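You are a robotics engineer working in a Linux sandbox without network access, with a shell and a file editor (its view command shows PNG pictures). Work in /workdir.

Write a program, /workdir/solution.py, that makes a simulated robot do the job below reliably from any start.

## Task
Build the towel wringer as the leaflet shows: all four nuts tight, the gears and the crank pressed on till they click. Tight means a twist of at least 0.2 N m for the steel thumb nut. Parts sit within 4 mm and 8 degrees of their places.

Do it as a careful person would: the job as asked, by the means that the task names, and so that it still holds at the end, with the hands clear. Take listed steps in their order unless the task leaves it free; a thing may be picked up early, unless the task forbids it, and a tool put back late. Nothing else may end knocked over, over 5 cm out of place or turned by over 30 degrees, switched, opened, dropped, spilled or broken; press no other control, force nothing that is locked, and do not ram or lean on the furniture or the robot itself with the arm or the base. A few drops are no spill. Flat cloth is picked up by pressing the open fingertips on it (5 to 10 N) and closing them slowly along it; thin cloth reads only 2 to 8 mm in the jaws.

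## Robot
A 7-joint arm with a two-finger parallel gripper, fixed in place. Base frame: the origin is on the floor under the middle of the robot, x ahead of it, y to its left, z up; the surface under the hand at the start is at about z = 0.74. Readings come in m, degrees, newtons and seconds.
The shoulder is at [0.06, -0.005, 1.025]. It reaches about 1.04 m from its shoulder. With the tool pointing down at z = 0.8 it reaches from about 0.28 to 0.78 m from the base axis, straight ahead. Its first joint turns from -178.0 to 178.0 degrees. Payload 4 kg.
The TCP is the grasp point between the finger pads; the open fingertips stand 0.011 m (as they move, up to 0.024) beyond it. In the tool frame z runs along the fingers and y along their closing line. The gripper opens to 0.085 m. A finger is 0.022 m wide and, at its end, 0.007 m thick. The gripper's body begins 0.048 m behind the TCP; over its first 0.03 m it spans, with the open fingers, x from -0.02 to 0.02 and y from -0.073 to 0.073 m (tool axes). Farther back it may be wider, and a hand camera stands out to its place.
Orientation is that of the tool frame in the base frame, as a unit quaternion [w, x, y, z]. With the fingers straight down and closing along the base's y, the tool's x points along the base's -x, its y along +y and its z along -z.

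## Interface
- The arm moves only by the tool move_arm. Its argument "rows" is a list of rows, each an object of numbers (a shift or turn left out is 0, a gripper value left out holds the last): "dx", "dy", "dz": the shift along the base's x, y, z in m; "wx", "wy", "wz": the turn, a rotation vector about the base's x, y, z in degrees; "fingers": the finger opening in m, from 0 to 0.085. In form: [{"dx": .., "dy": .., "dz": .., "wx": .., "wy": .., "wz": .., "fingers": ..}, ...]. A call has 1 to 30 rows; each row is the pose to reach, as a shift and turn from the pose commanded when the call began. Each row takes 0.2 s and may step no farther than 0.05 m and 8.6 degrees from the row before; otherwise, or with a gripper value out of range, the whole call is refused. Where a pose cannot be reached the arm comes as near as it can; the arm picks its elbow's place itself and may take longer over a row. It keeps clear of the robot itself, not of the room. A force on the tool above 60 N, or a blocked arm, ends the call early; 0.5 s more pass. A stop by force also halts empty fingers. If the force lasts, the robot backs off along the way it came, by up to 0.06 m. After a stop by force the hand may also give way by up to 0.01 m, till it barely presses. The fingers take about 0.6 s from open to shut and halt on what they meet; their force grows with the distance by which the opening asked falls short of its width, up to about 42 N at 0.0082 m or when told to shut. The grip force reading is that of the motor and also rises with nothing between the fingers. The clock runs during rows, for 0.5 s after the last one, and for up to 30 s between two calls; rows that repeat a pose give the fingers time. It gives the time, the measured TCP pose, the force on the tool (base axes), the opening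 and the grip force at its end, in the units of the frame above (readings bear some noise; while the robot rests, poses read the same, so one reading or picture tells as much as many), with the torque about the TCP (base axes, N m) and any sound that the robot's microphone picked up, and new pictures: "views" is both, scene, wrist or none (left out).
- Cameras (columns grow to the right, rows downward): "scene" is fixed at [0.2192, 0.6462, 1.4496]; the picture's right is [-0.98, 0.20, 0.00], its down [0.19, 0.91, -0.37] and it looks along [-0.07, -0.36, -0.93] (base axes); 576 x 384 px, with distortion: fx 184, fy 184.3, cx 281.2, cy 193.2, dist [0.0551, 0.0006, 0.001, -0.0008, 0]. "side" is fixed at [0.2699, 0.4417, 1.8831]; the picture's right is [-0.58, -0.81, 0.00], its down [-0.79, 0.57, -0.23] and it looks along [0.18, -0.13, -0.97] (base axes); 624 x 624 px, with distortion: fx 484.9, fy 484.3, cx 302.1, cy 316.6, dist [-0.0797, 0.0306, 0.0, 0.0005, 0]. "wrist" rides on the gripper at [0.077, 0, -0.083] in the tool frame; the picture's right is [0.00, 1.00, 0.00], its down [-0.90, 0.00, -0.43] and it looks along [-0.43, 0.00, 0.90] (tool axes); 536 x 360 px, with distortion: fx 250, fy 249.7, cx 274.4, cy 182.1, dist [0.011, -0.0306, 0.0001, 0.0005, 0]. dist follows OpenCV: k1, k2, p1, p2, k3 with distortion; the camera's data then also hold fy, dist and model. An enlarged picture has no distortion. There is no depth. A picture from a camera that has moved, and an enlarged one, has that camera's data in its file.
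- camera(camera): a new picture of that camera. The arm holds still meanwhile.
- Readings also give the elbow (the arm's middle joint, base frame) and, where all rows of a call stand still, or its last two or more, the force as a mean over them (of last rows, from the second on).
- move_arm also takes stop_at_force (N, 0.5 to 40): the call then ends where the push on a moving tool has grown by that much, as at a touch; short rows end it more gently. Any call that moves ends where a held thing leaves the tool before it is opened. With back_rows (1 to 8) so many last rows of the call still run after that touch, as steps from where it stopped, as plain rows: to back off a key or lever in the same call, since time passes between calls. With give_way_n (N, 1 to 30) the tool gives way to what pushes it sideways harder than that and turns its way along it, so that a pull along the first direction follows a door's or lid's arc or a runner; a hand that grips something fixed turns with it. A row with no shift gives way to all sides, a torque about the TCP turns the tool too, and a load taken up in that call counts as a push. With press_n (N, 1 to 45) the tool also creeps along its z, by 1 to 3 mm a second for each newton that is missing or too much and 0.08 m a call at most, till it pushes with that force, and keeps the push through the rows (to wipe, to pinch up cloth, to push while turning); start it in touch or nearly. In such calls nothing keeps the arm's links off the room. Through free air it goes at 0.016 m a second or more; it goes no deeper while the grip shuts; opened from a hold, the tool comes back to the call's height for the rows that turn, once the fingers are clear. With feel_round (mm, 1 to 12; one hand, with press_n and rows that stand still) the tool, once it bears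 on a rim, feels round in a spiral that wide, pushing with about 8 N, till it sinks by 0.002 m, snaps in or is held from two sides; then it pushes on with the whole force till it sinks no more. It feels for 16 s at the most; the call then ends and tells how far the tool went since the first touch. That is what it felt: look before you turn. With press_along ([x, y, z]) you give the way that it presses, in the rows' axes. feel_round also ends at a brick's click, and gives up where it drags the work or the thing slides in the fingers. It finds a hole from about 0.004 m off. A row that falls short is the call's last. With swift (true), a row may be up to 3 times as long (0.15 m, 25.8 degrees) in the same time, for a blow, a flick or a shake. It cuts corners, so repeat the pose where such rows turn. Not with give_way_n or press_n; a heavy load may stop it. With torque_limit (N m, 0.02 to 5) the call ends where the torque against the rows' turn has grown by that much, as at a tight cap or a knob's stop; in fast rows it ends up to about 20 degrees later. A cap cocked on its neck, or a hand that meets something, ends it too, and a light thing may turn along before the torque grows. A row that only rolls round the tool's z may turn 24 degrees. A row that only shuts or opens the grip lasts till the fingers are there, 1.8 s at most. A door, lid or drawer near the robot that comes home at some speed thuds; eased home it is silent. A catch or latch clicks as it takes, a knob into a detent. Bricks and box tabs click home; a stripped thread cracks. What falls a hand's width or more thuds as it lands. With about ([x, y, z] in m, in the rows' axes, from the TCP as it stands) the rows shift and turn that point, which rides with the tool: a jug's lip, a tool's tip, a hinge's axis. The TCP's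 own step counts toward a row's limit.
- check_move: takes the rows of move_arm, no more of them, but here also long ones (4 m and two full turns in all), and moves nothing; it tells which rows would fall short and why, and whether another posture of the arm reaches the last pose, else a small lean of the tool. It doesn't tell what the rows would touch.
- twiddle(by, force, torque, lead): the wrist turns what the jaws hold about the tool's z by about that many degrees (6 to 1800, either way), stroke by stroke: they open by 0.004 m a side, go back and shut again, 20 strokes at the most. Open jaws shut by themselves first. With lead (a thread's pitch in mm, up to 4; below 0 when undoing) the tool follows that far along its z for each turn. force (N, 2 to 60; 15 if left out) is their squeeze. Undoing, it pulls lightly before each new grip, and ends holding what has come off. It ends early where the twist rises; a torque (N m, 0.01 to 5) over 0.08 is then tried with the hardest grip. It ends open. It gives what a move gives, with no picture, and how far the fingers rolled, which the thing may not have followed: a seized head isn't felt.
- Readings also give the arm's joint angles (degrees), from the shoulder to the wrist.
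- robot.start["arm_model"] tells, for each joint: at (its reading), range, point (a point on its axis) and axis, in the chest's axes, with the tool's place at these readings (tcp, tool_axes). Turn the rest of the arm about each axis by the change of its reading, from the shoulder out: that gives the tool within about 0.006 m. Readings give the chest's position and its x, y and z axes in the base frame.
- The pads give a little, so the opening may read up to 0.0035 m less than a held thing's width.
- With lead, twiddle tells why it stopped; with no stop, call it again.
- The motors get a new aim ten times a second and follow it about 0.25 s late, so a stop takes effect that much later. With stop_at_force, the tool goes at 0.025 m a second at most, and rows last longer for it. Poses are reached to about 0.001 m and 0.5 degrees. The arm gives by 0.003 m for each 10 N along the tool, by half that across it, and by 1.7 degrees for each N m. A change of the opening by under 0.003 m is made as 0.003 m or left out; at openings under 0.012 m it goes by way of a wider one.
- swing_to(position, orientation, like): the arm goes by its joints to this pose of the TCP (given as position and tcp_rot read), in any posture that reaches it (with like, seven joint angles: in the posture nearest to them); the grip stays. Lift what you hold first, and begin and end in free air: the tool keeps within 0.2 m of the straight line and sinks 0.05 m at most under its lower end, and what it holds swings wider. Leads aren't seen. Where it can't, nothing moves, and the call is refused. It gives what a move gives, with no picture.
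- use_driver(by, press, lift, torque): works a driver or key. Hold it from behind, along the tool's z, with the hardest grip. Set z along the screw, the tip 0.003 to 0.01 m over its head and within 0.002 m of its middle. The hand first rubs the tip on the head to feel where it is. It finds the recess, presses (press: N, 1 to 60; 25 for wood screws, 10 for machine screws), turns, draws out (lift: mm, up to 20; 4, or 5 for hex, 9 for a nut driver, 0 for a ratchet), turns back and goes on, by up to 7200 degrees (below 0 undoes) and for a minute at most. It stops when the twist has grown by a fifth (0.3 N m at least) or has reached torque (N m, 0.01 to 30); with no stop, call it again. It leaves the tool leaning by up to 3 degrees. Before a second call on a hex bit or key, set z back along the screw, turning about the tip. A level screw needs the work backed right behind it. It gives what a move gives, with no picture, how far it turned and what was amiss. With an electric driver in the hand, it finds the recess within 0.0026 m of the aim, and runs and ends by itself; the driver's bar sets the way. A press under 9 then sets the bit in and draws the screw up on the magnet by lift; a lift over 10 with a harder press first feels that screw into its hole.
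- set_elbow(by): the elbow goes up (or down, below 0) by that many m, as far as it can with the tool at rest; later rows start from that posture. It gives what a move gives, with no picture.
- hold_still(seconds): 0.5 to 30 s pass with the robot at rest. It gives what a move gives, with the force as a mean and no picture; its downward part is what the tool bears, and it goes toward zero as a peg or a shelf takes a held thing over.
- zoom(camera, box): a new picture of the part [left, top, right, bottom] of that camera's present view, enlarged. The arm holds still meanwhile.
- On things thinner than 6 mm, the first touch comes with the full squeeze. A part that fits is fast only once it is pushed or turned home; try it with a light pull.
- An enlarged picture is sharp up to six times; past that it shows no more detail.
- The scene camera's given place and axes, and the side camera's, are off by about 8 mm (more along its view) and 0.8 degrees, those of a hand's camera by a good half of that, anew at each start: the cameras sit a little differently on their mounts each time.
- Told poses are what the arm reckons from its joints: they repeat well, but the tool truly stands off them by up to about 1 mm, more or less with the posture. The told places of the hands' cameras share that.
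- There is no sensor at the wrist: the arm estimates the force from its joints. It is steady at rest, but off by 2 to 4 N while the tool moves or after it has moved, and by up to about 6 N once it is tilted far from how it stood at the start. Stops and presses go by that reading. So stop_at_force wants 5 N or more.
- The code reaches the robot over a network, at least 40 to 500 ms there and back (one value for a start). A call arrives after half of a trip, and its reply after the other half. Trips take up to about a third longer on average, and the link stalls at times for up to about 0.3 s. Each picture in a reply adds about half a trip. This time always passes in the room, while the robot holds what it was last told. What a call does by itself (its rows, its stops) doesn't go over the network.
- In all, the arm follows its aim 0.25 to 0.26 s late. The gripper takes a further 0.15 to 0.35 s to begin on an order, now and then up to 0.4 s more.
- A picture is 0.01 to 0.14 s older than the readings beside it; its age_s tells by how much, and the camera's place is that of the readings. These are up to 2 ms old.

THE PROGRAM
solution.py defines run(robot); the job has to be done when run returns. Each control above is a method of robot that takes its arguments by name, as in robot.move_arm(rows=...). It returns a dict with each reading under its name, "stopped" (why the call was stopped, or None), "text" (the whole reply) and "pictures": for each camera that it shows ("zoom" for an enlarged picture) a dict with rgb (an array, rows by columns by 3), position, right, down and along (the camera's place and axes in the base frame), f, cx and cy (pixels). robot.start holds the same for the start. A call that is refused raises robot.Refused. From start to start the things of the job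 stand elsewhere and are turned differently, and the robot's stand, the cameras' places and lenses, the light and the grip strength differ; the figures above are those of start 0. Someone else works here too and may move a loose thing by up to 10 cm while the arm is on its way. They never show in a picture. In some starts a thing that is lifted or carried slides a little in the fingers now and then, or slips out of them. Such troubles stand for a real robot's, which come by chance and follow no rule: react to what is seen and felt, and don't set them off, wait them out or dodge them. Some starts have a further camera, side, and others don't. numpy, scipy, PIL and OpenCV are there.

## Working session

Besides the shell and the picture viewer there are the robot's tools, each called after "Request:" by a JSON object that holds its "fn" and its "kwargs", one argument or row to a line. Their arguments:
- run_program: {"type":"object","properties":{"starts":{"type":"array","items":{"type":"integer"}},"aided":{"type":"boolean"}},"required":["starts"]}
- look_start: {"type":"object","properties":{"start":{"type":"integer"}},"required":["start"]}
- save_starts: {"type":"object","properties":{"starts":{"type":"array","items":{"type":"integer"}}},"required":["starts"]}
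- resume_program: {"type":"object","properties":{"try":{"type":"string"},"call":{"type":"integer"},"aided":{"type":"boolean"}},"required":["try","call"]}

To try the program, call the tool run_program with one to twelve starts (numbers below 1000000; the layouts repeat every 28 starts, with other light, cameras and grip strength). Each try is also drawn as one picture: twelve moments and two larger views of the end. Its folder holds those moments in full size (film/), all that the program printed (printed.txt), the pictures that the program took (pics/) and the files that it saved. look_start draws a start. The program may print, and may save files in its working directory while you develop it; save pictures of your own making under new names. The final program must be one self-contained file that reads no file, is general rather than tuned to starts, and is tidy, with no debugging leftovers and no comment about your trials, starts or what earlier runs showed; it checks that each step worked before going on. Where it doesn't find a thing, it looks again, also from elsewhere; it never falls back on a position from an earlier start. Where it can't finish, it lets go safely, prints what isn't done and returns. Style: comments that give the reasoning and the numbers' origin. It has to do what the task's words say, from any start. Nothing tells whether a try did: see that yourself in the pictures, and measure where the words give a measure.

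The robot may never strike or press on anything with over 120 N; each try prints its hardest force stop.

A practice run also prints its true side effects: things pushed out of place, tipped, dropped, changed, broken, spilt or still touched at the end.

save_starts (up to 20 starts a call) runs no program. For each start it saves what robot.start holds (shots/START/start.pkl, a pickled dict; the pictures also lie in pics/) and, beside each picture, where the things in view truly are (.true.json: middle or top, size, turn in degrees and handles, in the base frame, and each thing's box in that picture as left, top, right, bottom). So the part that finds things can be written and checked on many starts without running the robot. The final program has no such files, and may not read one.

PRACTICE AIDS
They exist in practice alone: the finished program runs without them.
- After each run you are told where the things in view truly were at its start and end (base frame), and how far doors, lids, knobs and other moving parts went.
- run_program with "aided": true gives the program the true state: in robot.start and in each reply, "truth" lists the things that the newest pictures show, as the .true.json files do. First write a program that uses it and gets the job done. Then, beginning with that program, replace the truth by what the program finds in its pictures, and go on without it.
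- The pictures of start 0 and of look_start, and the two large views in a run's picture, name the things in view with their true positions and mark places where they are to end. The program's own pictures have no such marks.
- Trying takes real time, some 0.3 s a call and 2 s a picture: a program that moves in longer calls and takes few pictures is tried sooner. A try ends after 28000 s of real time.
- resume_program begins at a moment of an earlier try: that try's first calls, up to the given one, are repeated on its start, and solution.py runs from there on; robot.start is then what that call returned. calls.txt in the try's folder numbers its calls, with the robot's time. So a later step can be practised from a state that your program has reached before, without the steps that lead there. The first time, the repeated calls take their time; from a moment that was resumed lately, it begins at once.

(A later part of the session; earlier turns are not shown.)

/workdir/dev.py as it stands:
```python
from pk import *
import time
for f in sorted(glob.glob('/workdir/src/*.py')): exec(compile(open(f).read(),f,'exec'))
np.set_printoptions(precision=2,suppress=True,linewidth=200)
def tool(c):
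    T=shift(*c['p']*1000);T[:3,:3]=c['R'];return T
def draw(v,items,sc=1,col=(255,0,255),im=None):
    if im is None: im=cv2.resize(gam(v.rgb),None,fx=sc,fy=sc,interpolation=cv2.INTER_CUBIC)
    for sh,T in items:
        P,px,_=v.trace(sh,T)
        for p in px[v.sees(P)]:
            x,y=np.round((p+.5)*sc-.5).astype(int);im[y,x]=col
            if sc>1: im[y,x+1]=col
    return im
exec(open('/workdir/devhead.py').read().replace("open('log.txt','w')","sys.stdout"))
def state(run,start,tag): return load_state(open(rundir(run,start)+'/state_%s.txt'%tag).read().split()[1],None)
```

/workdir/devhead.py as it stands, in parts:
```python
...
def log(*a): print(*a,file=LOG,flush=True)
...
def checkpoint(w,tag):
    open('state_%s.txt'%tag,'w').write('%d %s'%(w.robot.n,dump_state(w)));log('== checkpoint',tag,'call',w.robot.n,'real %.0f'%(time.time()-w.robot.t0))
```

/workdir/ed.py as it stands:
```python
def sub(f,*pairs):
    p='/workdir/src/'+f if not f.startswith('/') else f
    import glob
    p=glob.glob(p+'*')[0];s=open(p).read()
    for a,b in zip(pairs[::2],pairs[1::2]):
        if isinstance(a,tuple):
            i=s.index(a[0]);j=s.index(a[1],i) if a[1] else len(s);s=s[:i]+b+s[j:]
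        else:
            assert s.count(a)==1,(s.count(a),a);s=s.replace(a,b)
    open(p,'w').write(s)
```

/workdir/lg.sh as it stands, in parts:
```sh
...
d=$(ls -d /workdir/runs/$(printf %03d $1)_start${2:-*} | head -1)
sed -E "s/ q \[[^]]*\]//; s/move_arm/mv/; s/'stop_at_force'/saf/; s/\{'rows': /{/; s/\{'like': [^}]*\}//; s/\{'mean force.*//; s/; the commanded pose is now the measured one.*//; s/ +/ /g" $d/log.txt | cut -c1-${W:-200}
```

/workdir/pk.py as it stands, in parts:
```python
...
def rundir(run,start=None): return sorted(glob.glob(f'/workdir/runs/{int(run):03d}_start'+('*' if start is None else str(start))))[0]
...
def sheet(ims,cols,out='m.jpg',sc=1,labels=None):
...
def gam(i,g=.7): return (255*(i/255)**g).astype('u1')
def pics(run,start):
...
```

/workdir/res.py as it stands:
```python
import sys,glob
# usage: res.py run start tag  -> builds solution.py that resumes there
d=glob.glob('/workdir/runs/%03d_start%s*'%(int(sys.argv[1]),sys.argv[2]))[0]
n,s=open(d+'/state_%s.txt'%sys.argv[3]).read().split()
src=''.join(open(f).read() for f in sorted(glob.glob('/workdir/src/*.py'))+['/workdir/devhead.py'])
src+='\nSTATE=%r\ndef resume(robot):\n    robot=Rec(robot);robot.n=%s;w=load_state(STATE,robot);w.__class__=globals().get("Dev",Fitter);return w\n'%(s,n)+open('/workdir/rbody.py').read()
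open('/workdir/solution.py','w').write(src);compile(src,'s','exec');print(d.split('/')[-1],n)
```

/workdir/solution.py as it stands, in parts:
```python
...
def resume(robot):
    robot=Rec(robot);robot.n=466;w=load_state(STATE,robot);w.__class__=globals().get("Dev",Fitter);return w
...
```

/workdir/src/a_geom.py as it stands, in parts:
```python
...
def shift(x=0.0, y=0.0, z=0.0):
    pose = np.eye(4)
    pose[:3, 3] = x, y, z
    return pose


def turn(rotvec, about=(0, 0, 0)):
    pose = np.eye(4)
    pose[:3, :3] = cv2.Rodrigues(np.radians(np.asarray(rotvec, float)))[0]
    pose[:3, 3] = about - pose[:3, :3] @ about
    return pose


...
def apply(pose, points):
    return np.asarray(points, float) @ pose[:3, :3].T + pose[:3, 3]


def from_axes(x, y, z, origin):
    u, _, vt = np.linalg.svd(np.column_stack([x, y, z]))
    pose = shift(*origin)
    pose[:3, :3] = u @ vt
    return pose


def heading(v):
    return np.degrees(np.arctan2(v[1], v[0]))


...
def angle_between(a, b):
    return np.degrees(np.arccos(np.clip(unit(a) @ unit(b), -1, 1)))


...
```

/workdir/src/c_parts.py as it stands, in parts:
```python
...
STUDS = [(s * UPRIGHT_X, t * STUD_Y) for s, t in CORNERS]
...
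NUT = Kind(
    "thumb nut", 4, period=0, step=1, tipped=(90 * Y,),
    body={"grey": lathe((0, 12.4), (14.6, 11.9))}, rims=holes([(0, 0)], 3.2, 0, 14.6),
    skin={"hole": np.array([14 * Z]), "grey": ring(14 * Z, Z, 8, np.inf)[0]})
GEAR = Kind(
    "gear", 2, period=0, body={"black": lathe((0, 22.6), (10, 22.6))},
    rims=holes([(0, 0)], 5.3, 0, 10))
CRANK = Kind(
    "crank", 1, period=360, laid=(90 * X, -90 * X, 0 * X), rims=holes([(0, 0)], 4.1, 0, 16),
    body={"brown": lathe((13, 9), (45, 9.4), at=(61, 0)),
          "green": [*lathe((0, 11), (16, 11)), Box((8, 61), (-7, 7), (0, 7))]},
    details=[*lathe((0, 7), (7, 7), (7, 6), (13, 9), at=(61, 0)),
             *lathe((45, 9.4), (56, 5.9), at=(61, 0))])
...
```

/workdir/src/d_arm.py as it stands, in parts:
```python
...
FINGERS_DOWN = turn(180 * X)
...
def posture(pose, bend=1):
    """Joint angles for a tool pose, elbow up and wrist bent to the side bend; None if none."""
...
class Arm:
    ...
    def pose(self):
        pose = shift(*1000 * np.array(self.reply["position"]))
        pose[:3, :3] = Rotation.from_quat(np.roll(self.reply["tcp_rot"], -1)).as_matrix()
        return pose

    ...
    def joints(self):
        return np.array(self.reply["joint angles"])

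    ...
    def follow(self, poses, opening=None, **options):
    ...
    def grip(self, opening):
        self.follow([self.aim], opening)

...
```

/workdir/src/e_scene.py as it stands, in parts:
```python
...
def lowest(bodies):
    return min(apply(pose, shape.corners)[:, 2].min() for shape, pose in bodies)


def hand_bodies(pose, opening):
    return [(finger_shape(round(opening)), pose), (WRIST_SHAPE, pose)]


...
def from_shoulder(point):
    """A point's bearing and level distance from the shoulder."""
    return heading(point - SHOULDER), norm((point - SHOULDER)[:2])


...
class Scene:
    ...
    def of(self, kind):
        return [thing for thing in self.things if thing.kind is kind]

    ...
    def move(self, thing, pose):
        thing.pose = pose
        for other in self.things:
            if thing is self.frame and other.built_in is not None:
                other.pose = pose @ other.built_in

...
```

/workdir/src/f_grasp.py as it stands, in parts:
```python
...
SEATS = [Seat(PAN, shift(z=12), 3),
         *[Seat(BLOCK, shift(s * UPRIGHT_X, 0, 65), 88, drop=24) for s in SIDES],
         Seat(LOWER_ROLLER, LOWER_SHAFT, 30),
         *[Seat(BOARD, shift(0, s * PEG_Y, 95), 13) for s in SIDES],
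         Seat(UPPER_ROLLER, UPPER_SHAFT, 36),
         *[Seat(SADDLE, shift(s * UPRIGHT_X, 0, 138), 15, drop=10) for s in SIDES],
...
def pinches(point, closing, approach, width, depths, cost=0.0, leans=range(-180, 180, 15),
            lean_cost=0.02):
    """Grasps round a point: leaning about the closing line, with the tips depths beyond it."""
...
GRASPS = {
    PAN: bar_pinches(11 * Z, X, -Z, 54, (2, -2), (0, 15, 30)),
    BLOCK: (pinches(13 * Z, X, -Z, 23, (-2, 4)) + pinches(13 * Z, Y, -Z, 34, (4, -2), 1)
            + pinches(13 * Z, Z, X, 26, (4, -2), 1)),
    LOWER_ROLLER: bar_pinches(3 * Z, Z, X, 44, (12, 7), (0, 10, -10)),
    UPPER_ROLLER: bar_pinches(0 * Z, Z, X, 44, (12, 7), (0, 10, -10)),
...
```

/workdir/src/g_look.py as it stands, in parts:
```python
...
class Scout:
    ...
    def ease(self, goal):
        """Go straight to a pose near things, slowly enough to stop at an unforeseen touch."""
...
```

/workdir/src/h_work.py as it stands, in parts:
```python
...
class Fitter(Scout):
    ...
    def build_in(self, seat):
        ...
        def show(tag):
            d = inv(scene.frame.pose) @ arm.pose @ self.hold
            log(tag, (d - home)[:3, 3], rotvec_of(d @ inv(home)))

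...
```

View /workdir/m.jpg

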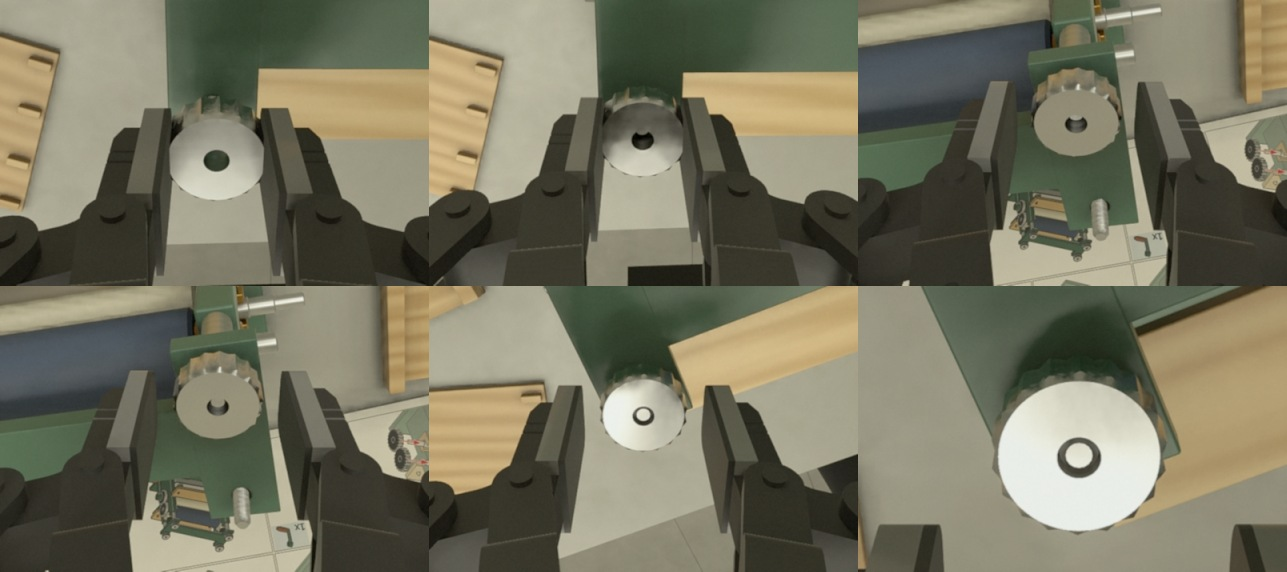

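```bash
cd /workdir && sed -n '1,/^start/p' runs/020_start26/log.txt | cut -c1-170
```

```text
plan thumb nut 0.2 [ 449.96 -350.16  747.6 ] [ 0.    0.   28.21] [ 0.  0. -1.] 14 0
  #467 swing_to {'like': [-41.95, 42.39, 0.0, 87.8, -0.05, 49.77, 42.0]} t 1047.0 [ 449.2 -350.1  823. ] F [2.1, 1.7, -0.2] w 40.5 0.1 q [-42, 42, 0, 88, 0, 49, 43]  
  #468 zoom pic 0
close_up thumb nut [ 450.01 -350.83  740.3 ] [ 0.04 -0.67  0.  ] [-0.    0.   -0.01] 0.56 1.00
  #469 move_arm {'rows': 3, 'stop_at_force': 15} t 1049.5 [ 450.9 -351.1  803.8] F [-0.3, 0.3, 1.0] w 40.5 0.0 q [-42, 44, 0, 88, 0, 48, 42]  
  #470 move_arm {'rows': 10, 'stop_at_force': 7} t 1052.4 [ 450.5 -350.7  768.5] F [0.3, -0.6, 2.6] w 40.5 0.0 q [-42, 48, 0, 89, 0, 43, 42]  
feel [  0.04  -0.   -35.  ] left -0.2
  #471 zoom pic 1
close_up thumb nut [ 450.01 -351.06  740.3 ] [ 0.   -0.23  0.  ] [ 0.  0. -0.] 0.52 0.00
  #472 move_arm {'rows': 1} t 1054.6 [ 450.6 -350.8  768.8] F [0.2, -0.6, 2.8] w 23.9 31.3 q [-42, 48, 0, 89, 0, 43, 42]  {'mean force': [0.12, -0.59, 2.66]}
gripped thumb nut 23.900000000000002 [-0.56  0.26  0.29]
  #473 move_arm {'rows': 5, 'stop_at_force': 20} t 1056.5 [ 450.3 -350.7  776.9] F [-0.6, -1.0, -0.3] w 23.9 31.7 q [-42, 47, 0, 89, 0, 44, 42]  
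feel [0. 0. 8.] left -0.2
  #474 move_arm {'rows': 3, 'stop_at_force': 15} t 1058.8 [ 450.3 -350.8  807.8] F [-0.4, -0.6, -0.9] w 23.9 32.0 q [-42, 44, 0, 88, 0, 48, 42]  
  #475 zoom pic 2
hold loose [-0.82  0.03  0.96] [-0.08 -4.64 -0.  ] 0.64
hold tight [ 0.16 -0.04 -0.  ] [ 0.14 -2.26  0.  ] 0.59
  #476 move_arm {'rows': 8} t 1062.1 [ 450.3 -350.4  990.7] F [-0.7, -1.3, -1.5] w 23.9 31.7 q [-42, 32, 0, 73, 0, 75, 42]  
  #477 swing_to {'like': [25.52, 21.6, 0.0, 88.15, 1.27, 68.33, -28.5]} t 1066.8 [ 478.7  193.3 1000.5] F [-0.7, -2.5, 0.0] w 23.9 32.0 q [25, 22, 0, 88, 1, 69, -28]  
  #478 move_arm {'rows': 3, 'stop_at_force': 15} t 1068.6 [478.9 192.4 982.9] F [-1.4, -1.3, 1.5] w 23.9 32.1 q [25, 22, 0, 90, 1, 65, -28]  
  #479 zoom pic 3
hold loose [-1.65 -0.08  1.17] [ 0.56 -3.03  0.06] 0.67
hold tight [-0.55 -0.05 -0.  ] [ 0.07 -1.01  0.  ] 0.66
frame [-0. -0.  0.] [ 0.  0. -0.] 0.00
hover [-0.35  0.54 26.07] [ 0.86 -0.25 -0.09]
  #480 move_arm {'rows': 2, 'stop_at_force': 15} t 1070.6 [479.3 192.2 975.3] F [-0.1, -1.0, 1.2] w 23.9 31.7 q [25, 22, 0, 92, 2, 63, -29]  
  #481 zoom pic 4
hold loose [-1.16  0.28  1.35] [ 0.13 -2.32  0.01] 0.68
hold tight [ 0.01  0.25 -0.  ] [ 0.03 -0.6   0.  ] 0.67
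frame [-0. -0.  0.] [ 0.  0. -0.] 0.00
hover [-0.88 -0.26 18.47] [ 0.53 -0.06  0.36]
  #482 move_arm {'rows': 2, 'stop_at_force': 15} t 1072.6 [479.1 193.3 973.9] F [-0.4, -0.6, -0.1] w 23.9 31.2 q [26, 22, 0, 93, 2, 62, -30]  
start [ 0.22 -0.36 17.07] [-0.16 -0.09 -0.22]
```

```bash
cd /workdir && cat > rbody.py <<'E'
def run(robot):
    w=resume(robot);a=w.arm
    def yaw():
        r=w.robot.camera(camera='wrist');return [(t['yaw'],t['foot_top_z'][0]) for t in r['truth'] if 'nut' in t['name'] and t['centre'][2]>.9],[t['yaw'] for t in r['truth'] if 'frame' in t['name']]
    def roll(d,step=3,**o):
        a.move(a.aim@turn(d*Z),30,step,**o);log('ROLL',d,'q7',a.joints[6],'tool %.1f'%heading(a.pose[:,0]),a.reply['torque'],a.opening,yaw(),a.reply['stopped'],a.reply.get('sound'))
    try:
        nut=[t for t in w.scene.of(NUT) if t.built_in is not None][0]
        T=shift(479.5,192.5,928.3+27)@turn(heading(a.aim[:,0])*Z)@FINGERS_DOWN
        w.ease(T@shift(z=-30));w.ease(T)
        roll(-10);roll(10);roll(-10);roll(3);roll(3)
        roll(-30);roll(60,20,torque_limit=0.1);roll(-30);roll(60,20,torque_limit=0.2);roll(-60,20)
        a.grip(0)
        for k in range(12): roll(3)
        a.grip(34);roll(3);a.grip(0)
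        for k in range(8): roll(-3)
        roll(-60,20);roll(120,20,torque_limit=0.3)
    except Exception: log(traceback.format_exc())
E
python res.py 20 26 s12
```

```text
020_start26 497
```

Request:
{"fn": "resume_program", "kwargs": {
  "try": "020_start26",
  "call": 497,
  "aided": true
}}

```text
start 26: the program crashed; ended at 1295 s after 0 calls; force stops 0; side effects: none; picture: runs/021_start26/film.png
truly, at the start (base frame, m): wringer frame middle [0.503, 0.093, 0.841], turned -92.0 degrees; drip pan middle [0.352, 0.093, 0.751], turned -87.0 degrees; bearing block middle [0.546, -0.446, 0.753], turned -106.0 degrees; pressure saddle middle [0.331, -0.244, 0.752], turned -72.0 degrees; coil spring middle [0.485, -0.069, 0.753], turned 155.0 degrees; bearing block middle [0.412, -0.097, 0.753], turned 33.0 degrees; pressure saddle middle [0.475, -0.403, 0.752], turned -67.0 degrees; coil spring middle [0.307, -0.387, 0.753], turned -80.0 degrees; lower roller middle [0.35, 0.385, 0.768], turned 161.0 degrees; upper roller middle [0.429, 0.367, 0.768], turned 160.0 degrees; feed board middle [0.537, 0.37, 0.762], turned -90.0 degrees; feed board middle [0.613, 0.37, 0.762], turned -90.0 degrees; bridge middle [0.645, -0.269, 0.762], turned -94.0 degrees; steel thumb nut middle [0.555, -0.139, 0.747], turned 75.0 degrees; steel thumb nut middle [0.459, -0.187, 0.747], turned 35.0 degrees; steel thumb nut middle [0.315, -0.045, 0.747], turned 164.0 degrees
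truly, at the end (base frame, m): wringer frame middle [0.503, 0.093, 0.841], turned -92.0 degrees; drip pan middle [0.503, 0.093, 0.763], turned 88.0 degrees; pressure saddle middle [0.499, -0.008, 0.89], turned -92.0 degrees; coil spring middle [0.499, -0.008, 0.905], turned -169.0 degrees; bearing block middle [0.499, -0.008, 0.818], turned 88.0 degrees; pressure saddle middle [0.506, 0.193, 0.89], turned -92.0 degrees; lower roller middle [0.504, 0.107, 0.823], turned -2.0 degrees; upper roller middle [0.502, 0.098, 0.866], turned -2.0 degrees; feed board middle [0.437, 0.096, 0.839], turned -92.0 degrees; feed board middle [0.569, 0.091, 0.839], turned 88.0 degrees; bridge middle [0.503, 0.093, 0.924], turned 88.0 degrees; steel thumb nut middle [0.555, -0.139, 0.747], turned 75.0 degrees; steel thumb nut middle [0.459, -0.187, 0.747], turned 35.0 degrees; steel thumb nut middle [0.315, -0.045, 0.747], turned 164.0 degrees; steel thumb nut middle [0.479, 0.194, 0.935], turned -135.0 degrees; gear middle [0.541, -0.2, 0.745], turned -16.0 degrees
Traceback (most recent call last):
  File "solution.py", line 1587, in run
    w=resume(robot);a=w.arm
  File "solution.py", line 1585, in resume
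    robot=Rec(robot);robot.n=497;w=load_state(STATE,robot);w.__class__=globals().get("Dev",Fitter);return w
                                   ~~~~~~~~~~^^^^^^^^^^^^^
  File "solution.py", line 1579, in load_state
    return U(io.BytesIO(zlib.decompress(base64.b64decode(s)))).load()
           ~~~~~~~~~~~~~~~~~~~~~~~~~~~~~~~~~~~~~~~~~~~~~~~~~~~~~~~~^^
  File "solution.py", line 1578, in persistent_load
    def persistent_load(s,n):return robot if n=='robot' else globals()[n[3:]] if n.startswith('cls') else NAMED[n]
                                                             ~~~~~~~~~^^^^^^^
KeyError: 'Dev'
```

```bash
cd /workdir && sed -i "s/globals()\[n\[3:\]\] if/globals().get(n[3:],Fitter) if/" devhead.py && python res.py 20 26 s12
```

```text
020_start26 497
```

Request:
{"fn": "resume_program", "kwargs": {
  "try": "020_start26",
  "call": 497,
  "aided": true
}}

```text
start 26: the program ran to its end; ended at 1379 s after 71 calls; force stops 0; side effects: wr nut3 is still touched; picture: runs/022_start26/film.png
truly, at the start (base frame, m): wringer frame middle [0.503, 0.093, 0.841], turned -92.0 degrees; drip pan middle [0.352, 0.093, 0.751], turned -87.0 degrees; bearing block middle [0.546, -0.446, 0.753], turned -106.0 degrees; pressure saddle middle [0.331, -0.244, 0.752], turned -72.0 degrees; coil spring middle [0.485, -0.069, 0.753], turned 155.0 degrees; bearing block middle [0.412, -0.097, 0.753], turned 33.0 degrees; pressure saddle middle [0.475, -0.403, 0.752], turned -67.0 degrees; coil spring middle [0.307, -0.387, 0.753], turned -80.0 degrees; lower roller middle [0.35, 0.385, 0.768], turned 161.0 degrees; upper roller middle [0.429, 0.367, 0.768], turned 160.0 degrees; feed board middle [0.537, 0.37, 0.762], turned -90.0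 degrees; feed board middle [0.613, 0.37, 0.762], turned -90.0 degrees; bridge middle [0.645, -0.269, 0.762], turned -94.0 degrees; steel thumb nut middle [0.555, -0.139, 0.747], turned 75.0 degrees; steel thumb nut middle [0.459, -0.187, 0.747], turned 35.0 degrees; steel thumb nut middle [0.315, -0.045, 0.747], turned 164.0 degrees
truly, at the end (base frame, m): wringer frame middle [0.503, 0.093, 0.841], turned -92.0 degrees; drip pan middle [0.503, 0.093, 0.763], turned 88.0 degrees; pressure saddle middle [0.499, -0.008, 0.89], turned -92.0 degrees; coil spring middle [0.499, -0.008, 0.905], turned -169.0 degrees; bearing block middle [0.499, -0.008, 0.818], turned 88.0 degrees; pressure saddle middle [0.506, 0.193, 0.89], turned -92.0 degrees; lower roller middle [0.504, 0.107, 0.823], turned -2.0 degrees; upper roller middle [0.502, 0.098, 0.866], turned -2.0 degrees; feed board middle [0.437, 0.096, 0.839], turned -92.0 degrees; feed board middle [0.569, 0.091, 0.839], turned 88.0 degrees; bridge middle [0.503, 0.093, 0.924], turned 88.0 degrees; steel thumb nut middle [0.555, -0.139, 0.747], turned 75.0 degrees; steel thumb nut middle [0.459, -0.187, 0.747], turned 35.0 degrees; steel thumb nut middle [0.315, -0.045, 0.747], turned 164.0 degrees; steel thumb nut middle [0.479, 0.194, 0.935], turned -126.0 degrees; gear middle [0.541, -0.2, 0.745], turned -16.0 degrees
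```

```bash
cd /workdir; grep -v '^  #' runs/022_start26/log.txt | cut -c1-150
```

```text
ROLL -10 q7 -25.4 tool -14.6 [0.31, -0.47, 0.28] 33.2 ([(-135.0, 0.928)], [-92.0]) None None
ROLL 10 q7 -34.6 tool -24.7 [0.31, -0.32, 0.13] 33.2 ([(-135.0, 0.928)], [-92.0]) None None
ROLL -10 q7 -25.1 tool -14.8 [-0.02, -0.32, 0.07] 33.2 ([(-135.0, 0.928)], [-92.0]) None None
ROLL 3 q7 -27.6 tool -17.6 [-0.15, -0.35, 0.18] 33.2 ([(-135.0, 0.928)], [-92.0]) None None
ROLL 3 q7 -30.3 tool -20.6 [0.03, -0.16, 0.14] 33.2 ([(-135.0, 0.928)], [-92.0]) None None
ROLL -30 q7 -4.5 tool 8.9 [-0.06, -0.34, 0.13] 33.2 ([(-135.0, 0.928)], [-92.0]) None None
ROLL 60 q7 -39.9 tool -50.8 [0.4, -0.13, 0.19] 33.2 ([(-135.0, 0.928)], [-92.0]) None None
ROLL -30 q7 -14.4 tool -20.6 [0.11, -0.11, 0.18] 33.2 ([(-135.0, 0.928)], [-92.0]) None None
ROLL 60 q7 -64.5 tool -80.8 [0.29, -0.03, 0.26] 33.2 ([(-135.0, 0.928)], [-92.0]) None None
ROLL -60 q7 -29.7 tool -20.6 [0.18, -0.1, 0.25] 33.2 ([(-135.0, 0.928)], [-92.0]) None None
ROLL 3 q7 -32.2 tool -23.3 [0.31, -0.31, 0.36] 23.900000000000002 ([(-135.0, 0.928)], [-92.0]) None None
ROLL 3 q7 -34.6 tool -25.9 [0.21, -0.47, 0.68] 24.400000000000002 ([(-136.0, 0.928)], [-92.0]) None None
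ROLL 3 q7 -37.4 tool -29.0 [0.18, -0.44, 0.59] 24.400000000000002 ([(-138.0, 0.928)], [-92.0]) None None
ROLL 3 q7 -39.9 tool -32.2 [-0.04, -0.07, 0.57] 24.8 ([(-138.0, 0.928)], [-92.0]) None None
ROLL 3 q7 -42.6 tool -35.2 [-0.21, -0.1, 0.45] 25.2 ([(-139.0, 0.928)], [-92.0]) None None
ROLL 3 q7 -45.4 tool -38.1 [-0.05, -0.47, 0.43] 25.6 ([(-139.0, 0.928)], [-92.0]) None None
ROLL 3 q7 -47.9 tool -41.0 [0.06, -0.48, 0.38] 25.6 ([(-140.0, 0.928)], [-92.0]) None None
ROLL 3 q7 -50.5 tool -44.3 [0.1, -0.51, 0.41] 25.6 ([(-140.0, 0.928)], [-92.0]) None None
ROLL 3 q7 -53.4 tool -47.2 [0.1, -0.38, 0.46] 26.0 ([(-140.0, 0.928)], [-92.0]) None None
ROLL 3 q7 -56.2 tool -50.4 [-0.02, -0.45, 0.51] 26.0 ([(-140.0, 0.928)], [-92.0]) None None
ROLL 3 q7 -58.8 tool -53.2 [-0.06, -0.28, 0.45] 26.0 ([(-140.0, 0.928)], [-92.0]) None None
ROLL 3 q7 -61.6 tool -56.5 [0.1, 0.04, 0.3] 25.6 ([(-140.0, 0.928)], [-92.0]) None None
ROLL 3 q7 -64.6 tool -59.8 [0.07, -0.26, 0.09] 34.9 ([(-140.0, 0.928)], [-92.0]) None None
ROLL -3 q7 -62.5 tool -57.2 [0.29, -0.23, -0.14] 25.6 ([(-140.0, 0.928)], [-92.0]) None None
ROLL -3 q7 -59.8 tool -54.3 [0.44, -0.33, -0.16] 26.0 ([(-139.0, 0.928)], [-92.0]) None None
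ROLL -3 q7 -56.9 tool -51.2 [0.14, -0.37, -0.03] 26.0 ([(-139.0, 0.928)], [-92.0]) None None
ROLL -3 q7 -54.4 tool -48.1 [0.24, -0.52, 0.08] 26.0 ([(-139.0, 0.928)], [-92.0]) None None
ROLL -3 q7 -51.6 tool -44.9 [0.08, -0.14, 0.05] 26.0 ([(-138.0, 0.928)], [-92.0]) None None
ROLL -3 q7 -49.0 tool -41.9 [0.01, -0.35, 0.13] 25.6 ([(-138.0, 0.928)], [-92.0]) None None
ROLL -3 q7 -46.4 tool -39.0 [0.2, -0.12, 0.2] 25.6 ([(-138.0, 0.928)], [-92.0]) None None
ROLL -3 q7 -43.4 tool -35.6 [0.05, -0.26, 0.09] 25.2 ([(-138.0, 0.928)], [-92.0]) None None
ROLL -60 q7 -4.8 tool 24.2 [0.43, -0.03, 0.16] 23.900000000000002 ([(-89.0, 0.928)], [-92.0]) None None
ROLL 120 q7 -29.8 tool -13.4 [0.01, -0.35, 0.03] 23.900000000000002 ([(-126.0, 0.928)], [-92.0]) stopped in row 3: the torque grew by the amount asked
```

```bash
cd /workdir && cat > rbody.py <<'E'
class Dev(Fitter):
    def finish(self,seat,show):
        a=self.arm;out=self.scene.frame.pose[:3,0]
        for n in (8,12,16,20,24,30):
            a.follow([a.aim]*10,press_n=n,press_along=(-out).tolist())
            show('press %d'%n)
            r=self.robot.camera(camera='wrist');log([(t['name'],t['centre'],t['yaw'],t['tilt']) for t in r['truth'] if t['name'][:4] in('gear','cran','wrin')])
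            if 'click' in a.reply['text']:log(a.reply['text']);break
def run(robot):
    w=resume(robot)
    try:
        for i in range(16,19):
            w.build_in(SEATS[i])
            checkpoint(w,'s%d'%i)
    except Exception: log(traceback.format_exc())
E
python res.py 20 26 s12
```

```text
020_start26 497
```

Request:
{"fn": "resume_program", "kwargs": {
  "try": "020_start26",
  "call": 497,
  "aided": true
}}

```text
start 26: the program ran to its end; ended at 1519 s after 88 calls; force stops 0; side effects: none; picture: runs/023_start26/film.png
truly, at the start (base frame, m): wringer frame middle [0.503, 0.093, 0.841], turned -92.0 degrees; drip pan middle [0.352, 0.093, 0.751], turned -87.0 degrees; bearing block middle [0.546, -0.446, 0.753], turned -106.0 degrees; pressure saddle middle [0.331, -0.244, 0.752], turned -72.0 degrees; coil spring middle [0.485, -0.069, 0.753], turned 155.0 degrees; bearing block middle [0.412, -0.097, 0.753], turned 33.0 degrees; pressure saddle middle [0.475, -0.403, 0.752], turned -67.0 degrees; coil spring middle [0.307, -0.387, 0.753], turned -80.0 degrees; lower roller middle [0.35, 0.385, 0.768], turned 161.0 degrees; upper roller middle [0.429, 0.367, 0.768], turned 160.0 degrees; feed board middle [0.537, 0.37, 0.762], turned -90.0 degrees; feed board middle [0.613, 0.37, 0.762], turned -90.0 degrees; bridge middle [0.645, -0.269, 0.762], turned -94.0 degrees; steel thumb nut middle [0.555, -0.139, 0.747], turned 75.0 degrees; steel thumb nut middle [0.459, -0.187, 0.747], turned 35.0 degrees; steel thumb nut middle [0.315, -0.045, 0.747], turned 164.0 degrees
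truly, at the end (base frame, m): wringer frame middle [0.503, 0.092, 0.841], turned -92.0 degrees; drip pan middle [0.503, 0.093, 0.763], turned 88.0 degrees; pressure saddle middle [0.498, -0.008, 0.89], turned -92.0 degrees; coil spring middle [0.499, -0.008, 0.905], turned -169.0 degrees; bearing block middle [0.499, -0.008, 0.818], turned 88.0 degrees; pressure saddle middle [0.506, 0.192, 0.89], turned -92.0 degrees; lower roller middle [0.503, 0.106, 0.823], turned -2.0 degrees; upper roller middle [0.502, 0.097, 0.866], turned -2.0 degrees; feed board middle [0.437, 0.096, 0.839], turned -92.0 degrees; feed board middle [0.569, 0.091, 0.839], turned 88.0 degrees; bridge middle [0.503, 0.093, 0.924], turned 88.0 degrees; steel thumb nut middle [0.555, -0.139, 0.747], turned 75.0 degrees; steel thumb nut middle [0.459, -0.187, 0.747], turned 35.0 degrees; steel thumb nut middle [0.315, -0.045, 0.747], turned 164.0 degrees; steel thumb nut middle [0.479, 0.193, 0.935], turned -135.0 degrees; gear middle [0.506, 0.21, 0.823], turned 178.0 degrees
```

```bash
cd /workdir && sed -i 's/s\/ +\/ \/g/s\/the force on the tool changed.*\/touch\/; s\/ +\/ \/g/; s/s\/\\{.mean force.\*\/\/;/s\/.mean force.: \\[[^]]*\\]\/\/;/' lg.sh; cat lg.sh; W=230 sh lg.sh 23 | grep -v -e 'saf: 15' -e 'pic '
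```

```text
# usage: lg.sh run [start] : compact log
d=$(ls -d /workdir/runs/$(printf %03d $1)_start${2:-*} | head -1)
sed -E "s/ q \[[^]]*\]//; s/move_arm/mv/; s/'stop_at_force'/saf/; s/\{'rows': /{/; s/\{'like': [^}]*\}//; s/.mean force.: \[[^]]*\]//; s/; the commanded pose is now the measured one.*//; s/the force on the tool changed.*/touch/; s/ +/ /g" $d/log.txt | cut -c1-${W:-200}
plan gear 4.2 [ 540.42 -200.66 745.3 ] [ 0. -11.94 25.68] [ 0. 0.5 -0.87] 14 0
 #498 mv {1} t 1300.4 [ 477.1 192.3 1008.7] F [-2.0, 0.1, -1.4] w 59.2 0.1 {}
 #499 swing_to t 1305.1 [ 547. -162. 990.1] F [-1.2, 1.7, -0.5] w 59.2 0.2 
close_up gear [ 540.48 -201.41 740.3 ] [ 0.06 -0.75 0. ] [ 0. -0. -0.01] 0.51 0.95
 #503 mv {10, saf: 7} t 1318.8 [ 542.7 -189.5 766.3] F [-1.8, -0.6, 1.6] w 59.2 0.1 
feel [ -3.06 -17.23 -30.31] left 0.2
close_up gear [ 540.56 -201.62 740.3 ] [ 0.08 -0.21 0. ] [ 0. -0. -0.] 0.47 0.54
 #505 mv {1} t 1321.3 [ 543.1 -189.3 767.1] F [-1.5, -0.4, 2.4] w 41.6 32.3 {}
gripped gear 41.6 [-0.03 0.4 1.28]
 #506 mv {5, saf: 20} t 1323.3 [ 542.3 -189.3 774. ] F [-0.4, -1.2, 0.4] w 41.6 31.4 
feel [0. 0. 8.] left 0.1
hold loose [ 0.55 -0.19 -1.05] [-0.49 -0.28 -0.29] 0.48
hold tight [ 0.05 -0.25 -0. ] [-0. 0.13 -0. ] 0.49
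 #509 mv {9} t 1329.2 [ 542.3 -189.1 1020.4] F [-3.2, 0.4, -1.4] w 41.6 32.1 
 #510 swing_to t 1337.1 [ 455.1 219.1 1020.2] F [-1.1, -0.8, -0.6] w 41.6 31.5 
hold loose [-1.15 -0.21 1.67] [0.43 7.07 0.19] 0.43
hold tight [-1. -0.11 -0. ] [-0.01 0.28 -0.01] 0.41
frame [-0.85 1.08 0. ] [-0. 0. -0.14] 0.59
hover [39.99 -0.62 0.41] [ 0.27 -0.11 0.23]
hold loose [ 1.99 0.1 -1.48] [-0.14 0.42 -0.08] 0.49
hold tight [ 0.94 0.12 -0. ] [ 0.01 -0.17 0.01] 0.46
frame [ 0.04 -0.08 -0. ] [-0. -0. 0.13] 0.64
hover [34.44 0.18 -0.48] [ 0.06 0.06 -0.51]
start [33.05 0.01 0.56] [ 0.16 0.15 -0.02]
 #517 mv {10, saf: 7} t 1355.3 [505.4 258.1 834.9] F [-2.2, 0.7, 0.3] w 41.6 31.7 
feel [-0.35 -7.99 -0. ] left -0.0
 #518 mv {8, saf: 7} t 1357.9 [504.8 243.8 835.2] F [-1.7, 0.1, 0.5] w 41.6 32.6 stopped in row 8: touch
 #519 mv {8, saf: 7} t 1360.4 [504.6 236.9 835.4] F [-1.3, 1.4, 0.3] w 41.6 31.9 
feel [ -0.93 -20.93 -0. ] left -0.3
 #520 mv {7, saf: 7} t 1362.7 [504.6 232.1 835.6] F [-1.3, 1.3, -0.2] w 41.6 31.7 
feel [-0.24 -5.36 -0. ] left 0.3
down [-0.93 -0.66 0.85] [ 0.01 -0.33 0.44]
 #521 mv {10, 'press_n': 8, 'press_along': [-0.04, -1.0, -0.0]} t 1365.6 [504. 230.4 835.6] F [0.4, 7.9, -0.6] w 41.6 31.7 {, 'heard': 'snap'}
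press 8 [-2.56 -0.12 0.62] [ 0.05 -0.81 0.42]
[('wringer frame', [0.503, 0.093, 0.841], -92.0, 0)]
 #523 mv {10, 'press_n': 12, 'press_along': [-0.04, -1.0, -0.0]} t 1369.1 [503.6 230.1 835.7] F [0.2, 10.6, -0.6] w 41.6 31.7 {}
press 12 [-2.81 0.12 0.63] [-0.12 -1.03 0.65]
[('wringer frame', [0.503, 0.093, 0.841], -92.0, 0)]
 #525 mv {10, 'press_n': 16, 'press_along': [-0.04, -1.0, -0.0]} t 1372.7 [503.5 230. 836. ] F [0.6, 15.7, -0.9] w 41.6 31.8 {}
press 16 [-2.85 0.13 0.82] [ 0.02 -1.25 0.9 ]
[('wringer frame', [0.503, 0.093, 0.841], -92.0, 0)]
 #527 mv {10, 'press_n': 20, 'press_along': [-0.04, -1.0, -0.0]} t 1376.1 [503.1 229.9 836.1] F [1.4, 19.6, 0.5] w 41.6 31.6 {}
press 20 [-2.92 0.48 0.83] [-0.06 -1.45 0.98]
[('wringer frame', [0.503, 0.092, 0.841], -92.0, 0)]
 #529 mv {10, 'press_n': 24, 'press_along': [-0.04, -1.0, -0.0]} t 1379.6 [502.7 229.6 836.3] F [1.1, 23.9, 0.3] w 41.6 31.8 {}
press 24 [-3.13 0.7 0.87] [-0.06 -1.79 1.34]
[('wringer frame', [0.503, 0.092, 0.841], -92.0, 0)]
 #531 mv {10, 'press_n': 30, 'press_along': [-0.04, -1.0, -0.0]} t 1383.1 [502.4 229.1 836.3] F [2.4, 29.6, 0.4] w 41.6 31.5 {}
press 30 [-3.5 0.79 0.65] [-0.08 -2.28 1.72]
[('wringer frame', [0.503, 0.092, 0.841], -92.0, 0)]
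 #533 mv {1} t 1385.5 [502.6 228.4 836.3] F [-1.3, 0.6, -0.1] w 53.2 0.1 {}
close_up gear [506.09 205.63 823.78] [-0.92 -0.5 0.97] [ 0.03 -0. 0.03] 0.33 0.15
== checkpoint s16 call 535 real 130
plan gear 5.1 [ 287.92 -172.44 745.3 ] [ 0. 11.94 25.68] [ 0. -0.5 -0.87] 14 0
 #536 mv {1} t 1392.5 [505.3 254.3 835.1] F [-0.9, -1.3, -1.3] w 59.2 0.1 {}
 #537 mv {8} t 1395.0 [ 475.4 214. 1020.6] F [-1.9, -1.8, -2.5] w 59.2 0.0 
 #538 swing_to t 1400.2 [ 318.3 -198.2 1020.2] F [-0.1, 1.4, -0.1] w 59.2 0.1 
close_up gear [ 288.35 -172.96 740.3 ] [ 0.43 -0.52 0. ] [-0. -0. 0.03] 0.55 0.52
 #542 mv {10, saf: 7} t 1415.2 [ 297.6 -179.5 766. ] F [0.9, -1.8, 4.1] w 59.2 0.0 
feel [-13.42 11.22 -30.32] left -0.4
close_up gear [ 288.19 -172.8 740.3 ] [-0.16 0.15 -0. ] [-0. -0. 0.03] 0.54 0.15
 #544 mv {1} t 1418.0 [ 297.8 -179.6 766.3] F [1.1, -1.8, 4.1] w 41.6 31.8 {}
gripped gear 41.6 [0.35 1.02 0.17]
 #545 mv {5, saf: 20} t 1420.0 [ 297.9 -179.9 774.2] F [-0.2, -1.1, -0.4] w 41.6 32.0 
feel [0. 0. 8.] left -0.0
hold loose [-0.28 0.1 0.45] [ 0.01 2.2 -0.01] 0.59
hold tight [0.01 0.1 0. ] [-0.01 2.05 0. ] 0.58
 #548 mv {10} t 1426.1 [ 297.2 -180.4 1050.2] F [-0.1, -1.4, 0.1] w 41.6 31.7 
 #549 swing_to t 1433.0 [ 869.2 83.9 1167.1] F [0.0, -1.7, -2.6] w 41.6 31.6 
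 #550 swing_to REFUSED it found no way there; nothing moved
 #551 mv {30} t 1440.3 [ 669. 152. 1073.2] F [-2.3, -1.6, -0.9] w 41.6 31.4 
 #552 mv {14} t 1444.0 [ 451.9 200.9 1050. ] F [-0.3, -1.3, -1.2] w 41.6 32.3 
hold loose [-0.21 0.4 0.23] [-0.42 0.33 0.27] 0.51
hold tight [-0.06 0.35 0. ] [-0.12 0.36 0.08] 0.51
frame [-0.18 0.21 0. ] [-0. 0. 0.07] 0.54
hover [22.75 0.84 -0.06] [ 0.01 0.37 -0.26]
hold loose [-0.25 -0.04 0.39] [-0.56 -0.09 0.35] 0.50
hold tight [ 0.01 -0.1 0. ] [-0.18 0.04 0.11] 0.50
frame [ 0.19 -0.04 0. ] [ 0. -0. 0.05] 0.52
hover [15.2 0.24 -0.52] [ 0.01 0.34 -0.53]
start [14.51 -0.46 0.37] [-0.33 0.04 -0.1 ]
 #559 mv {9, saf: 7} t 1461.4 [504.4 239.7 878.7] F [-3.0, 3.8, -3.3] w 41.6 31.6 
feel [-0.36 -7.99 -0. ] left 1.7
 #560 mv {3, saf: 7} t 1462.9 [504.4 234.5 878.7] F [-3.1, 3.3, -2.6] w 41.2 31.5 
feel [-0.17 -3.85 -0. ] left 0.3
 #561 mv {6, saf: 7} t 1465.0 [503.9 230.7 878.8] F [-1.7, 3.0, -2.3] w 41.2 31.5 {'heard': 'snap'}
feel [-0.18 -4.12 -0. ] left 0.6
down [-1.22 0.1 0.04] [-0.26 -0.03 -0.13]
 #562 mv {10, 'press_n': 8, 'press_along': [-0.04, -1.0, -0.0]} t 1467.9 [503.6 230.6 878.3] F [-1.1, 7.0, -1.9] w 41.2 30.9 {}
press 8 [-1.25 0.19 -0.56] [-0.31 -0.25 0.32]
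[('wringer frame', [0.503, 0.092, 0.841], -92.0, 0)]
 #564 mv {10, 'press_n': 12, 'press_along': [-0.04, -1.0, -0.0]} t 1471.3 [503.4 230.5 878.4] F [0.8, 13.0, -3.0] w 41.2 31.5 {}
press 12 [-1.28 0.31 -0.61] [-0.22 -0.58 0.52]
[('wringer frame', [0.503, 0.092, 0.841], -92.0, 0)]
 #566 mv {10, 'press_n': 16, 'press_along': [-0.04, -1.0, -0.0]} t 1474.8 [503.4 230.4 878.5] F [0.1, 16.0, -1.7] w 41.2 31.4 {}
press 16 [-1.32 0.23 -0.59] [-0.35 -0.79 0.64]
[('wringer frame', [0.503, 0.092, 0.841], -92.0, 0)]
 #568 mv {10, 'press_n': 20, 'press_along': [-0.04, -1.0, -0.0]} t 1478.3 [503.3 230.2 878.6] F [1.4, 20.0, -1.9] w 41.2 31.6 {}
press 20 [-1.42 0.21 -0.66] [-0.34 -1.18 0.89]
[('wringer frame', [0.503, 0.092, 0.841], -92.0, 0)]
 #570 mv {10, 'press_n': 24, 'press_along': [-0.04, -1.0, -0.0]} t 1481.8 [503.2 229.9 878.6] F [2.4, 23.9, -1.7] w 41.2 31.3 {}
press 24 [-1.66 0.25 -0.78] [-0.4 -1.46 0.98]
[('wringer frame', [0.503, 0.092, 0.841], -92.0, 0)]
 #572 mv {10, 'press_n': 30, 'press_along': [-0.04, -1.0, -0.0]} t 1485.3 [502.6 226.4 879.1] F [3.3, 29.5, 0.3] w 41.2 31.9 {}
press 30 [-5.06 0.38 -0.39] [-0.15 -1.68 1.82]
[('wringer frame', [0.503, 0.092, 0.841], -92.0, 0)]
 #574 mv {1} t 1488.2 [502.7 226.5 878.7] F [-1.3, 0.8, 1.5] w 53.2 0.0 {}
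close_up gear [506.24 205.43 867.82] [-0.85 -0.86 1.01] [-0.59 0.02 -0.59] 0.35 0.35
== checkpoint s17 call 576 real 274
plan crank 8.8 [ 416.28 -270.41 752.15] [ 0. 20. 29.55] [ 0. -0.87 -0.5 ] 14 0
 #577 mv {1} t 1493.5 [504.8 252.3 878.8] F [-2.1, -2.5, -1.2] w 36.4 0.1 {}
 #578 mv {6} t 1495.6 [ 489.6 231.8 1020.2] F [-2.9, 0.4, -2.7] w 36.4 0.1 
 #579 swing_to t 1502.0 [ 419.7 -229.7 1020.4] F [1.4, 0.5, 1.0] w 36.4 0.0 
close_up crank [ 457.81 -275.54 753.15] [ 1.06 -0.07 -0.86] [ 2.26 -0.05 0.4 ] 0.60 0.75
 #583 mv {10, saf: 7} t 1516.7 [ 439.3 -252.9 772.9] F [-2.9, -1.9, 0.9] w 36.4 0.1 
feel [ 11.87 -12.6 -30.42] left -0.5
close_up crank [ 457.71 -276.06 752.42] [-0.09 -0.52 -0.73] [ 0.46 0.41 -0.19] 0.49 0.63
 #585 mv {1} t 1518.8 [ 439.4 -252.8 772.9] F [-0.8, -2.1, 0.9] w 0.0 24.2 {}
gripped crank 0.0 [0.08 0.45 0.13]
Traceback (most recent call last):
 File "solution.py", line 1598, in run
 w.build_in(SEATS[i])
 ~~~~~~~~~~^^^^^^^^^^
 File "solution.py", line 1502, in build_in
 self.take(thing, plan)
 ~~~~~~~~~^^^^^^^^^^^^^
 File "solution.py", line 1406, in take
 self.check_grip()
 ~~~~~~~~~~~~~~~^^
 File "solution.py", line 1415, in check_grip
 raise Trouble(f"the fingers read {self.arm.opening:.0f} mm, not {self.grasp.width:.0f}")
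<run_path>.Trouble: the fingers read 0 mm, not 22
```

```bash
cd /workdir && ls runs/023_start26/film; cat > t.py <<'E'
from dev import *
P=pics(23,26)
f=cv2.imread(rundir(23,26)+'/film.png')[600:,:,::-1]
sheet([gam(p['rgb']) for p in P[-4:]]+[cv2.resize(f[:,:640],(536,357)),cv2.resize(f[:,640:],(536,357))],3,sc=.9)
E
python t.py
```

```text
00_1294s.png
01_1294s.png
02_1363s.png
03_1363s.png
04_1363s.png
05_1440s.png
06_1440s.png
07_1517s.png
08_1517s.png
09_1517s.png
10_1519s.png
11_1519s.png
```

View /workdir/m.jpg

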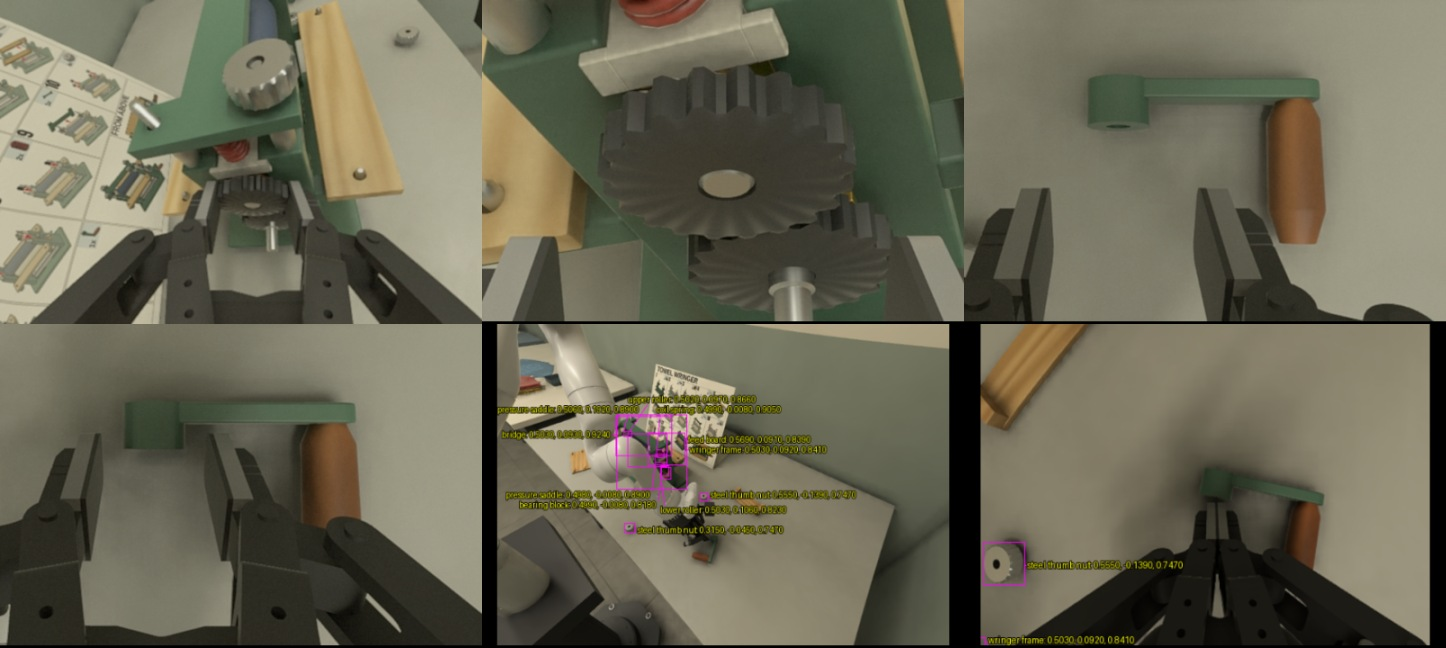

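```bash
cd /workdir && python - <<'E'
from ed import sub
sub('f_',("    GEAR: pinches","}\n\n\ndef likes"),'''    GEAR: pinches(5 * Z, X, -Z, 44, (3, 0, -2, -4)),
    CRANK: pinches(8 * Z, Y, -Z, 22, (5, 1, -2)) + pinches(61 * X + 30 * Z, X, -Z, 18.5, (8, 4, 1), 1),
''')
E
cat > t.py <<'E'
from dev import *
w=state(20,26,'s12');sc=w.scene
for K in (GEAR,CRANK):
  print(K.name,[(round(angle_between(g.pose[:3,2],-Z)),round(g.cost,1),round(lowest(hand_bodies(g.pose,g.width)),1)) for g in GRASPS[K] if lowest(hand_bodies(g.pose,g.width))>1.2 and not g.point[0] and g.pose[2,0]>=-1e-6])
def ok(F,lean):
    r=''
    for seat in SEATS[16:]:
        for h in (0,seat.entry+30):
            T=F@shift(h)@shift(*apply(seat.pose,5*Z))@turn(-lean*Y)@from_axes(Z,Y,-X,0*Z)@shift(z=-27)
            r+= '+' if posture(T) is not None else '-' if posture(T,-1) is not None else 'x'
    return 'x' if 'x' in r else '+' if '-' not in r else '-'
print('     '+' '.join('%4d'%a for a in range(0,121,10)))
for r in range(430,671,20):
    row=[]
    for a in range(0,121,10):   # angle of gear end from the direction to the shoulder
        F=shift(60+r,0,740)@turn((180-a)*Z)
        far=max(from_shoulder(apply(F,(*s,0)))[1] for s in STUDS)
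        row.append(('N' if far>666 else ' ')+ok(F,15)+ok(F,30)+ok(F,45))
    print(r,' '+' '.join(row))
E
python t.py
```

```text
gear [(0, 0.0, np.float64(2.0)), (0, 0.5, np.float64(5.0)), (0, 1.0, np.float64(7.0)), (0, 1.5, np.float64(9.0)), (15, 0.8, np.float64(2.2)), (15, 1.3, np.float64(4.1)), (15, 1.8, np.float64(6.0)), (30, 1.6, np.float64(1.2)), (30, 2.1, np.float64(3.0)), (0, 0.0, np.float64(2.0)), (0, 0.5, np.float64(5.0)), (0, 1.0, np.float64(7.0)), (0, 1.5, np.float64(9.0)), (15, 0.8, np.float64(2.2)), (15, 1.3, np.float64(4.1)), (15, 1.8, np.float64(6.0)), (30, 1.6, np.float64(1.2)), (30, 2.1, np.float64(3.0))]
crank [(0, 0.0, np.float64(3.0)), (0, 0.5, np.float64(7.0)), (0, 1.0, np.float64(10.0)), (15, 0.8, np.float64(4.2)), (15, 1.3, np.float64(7.1)), (30, 1.1, np.float64(1.6)), (30, 1.6, np.float64(4.2)), (45, 1.9, np.float64(1.6)), (0, 0.0, np.float64(3.0)), (0, 0.5, np.float64(7.0)), (0, 1.0, np.float64(10.0)), (15, 0.8, np.float64(4.2)), (15, 1.3, np.float64(7.1)), (30, 1.1, np.float64(1.6)), (30, 1.6, np.float64(4.2)), (45, 1.9, np.float64(1.6))]
        0   10   20   30   40   50   60   70   80   90  100  110  120
430   xxx  xxx  xxx  xxx  ---  --+  --+  -++  +++  x++  xx+  xx+  xxx
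450   xxx  xxx  xxx  xxx  ---  --+  --+  -++  +++  x++  xx+  xxx  xxx
470   xxx  xxx  xxx  xxx  ---  --+  -++  +++  +++  x++  xx+  xxx  xxx
490   xxx  xxx  xxx  xxx  ---  --+  -++  +++  +++  x++  xx+  xxx  xxx
510   xxx  xxx  xxx  xxx  ---  --+  -++  +++  +++  x++  xx+  xxx  xxx
530   xxx  xxx  xxx  -x-  --+  --+  -++  +++  +++  x++  xxx  xxx  xxx
550   xxx  xxx  xxx  ---  --+  -++  +++  +++  +++  xx+  xxx  xxx  xxx
570  Nxxx Nxxx Nxxx N---  --+  -++  +++  +++  +++  xx+  xxx  xxx  xxx
590  Nxxx Nxxx Nxxx N--- N--+ N-++ N+++  +++  x++  xx+  xxx  xxx Nxxx
610  Nxxx Nxxx Nxxx N--+ N--+ N-++ N+++ N+++  x++  xxx  xxx Nxxx Nxxx
630  Nxxx Nxxx Nxx- N--+ N--+ N-++ N+++ N+++ Nx++  xxx Nxxx Nxxx Nxxx
650  Nxxx Nxxx Nxx- N--+ N--+ N+++ N+++ N+++ Nxx+ Nxxx Nxxx Nxxx Nxxx
670  Nxxx Nxx- N--- N--+ N-++ N+++ N+++ N+++ Nxx+ Nxxx Nxxx Nxxx Nxxx
```

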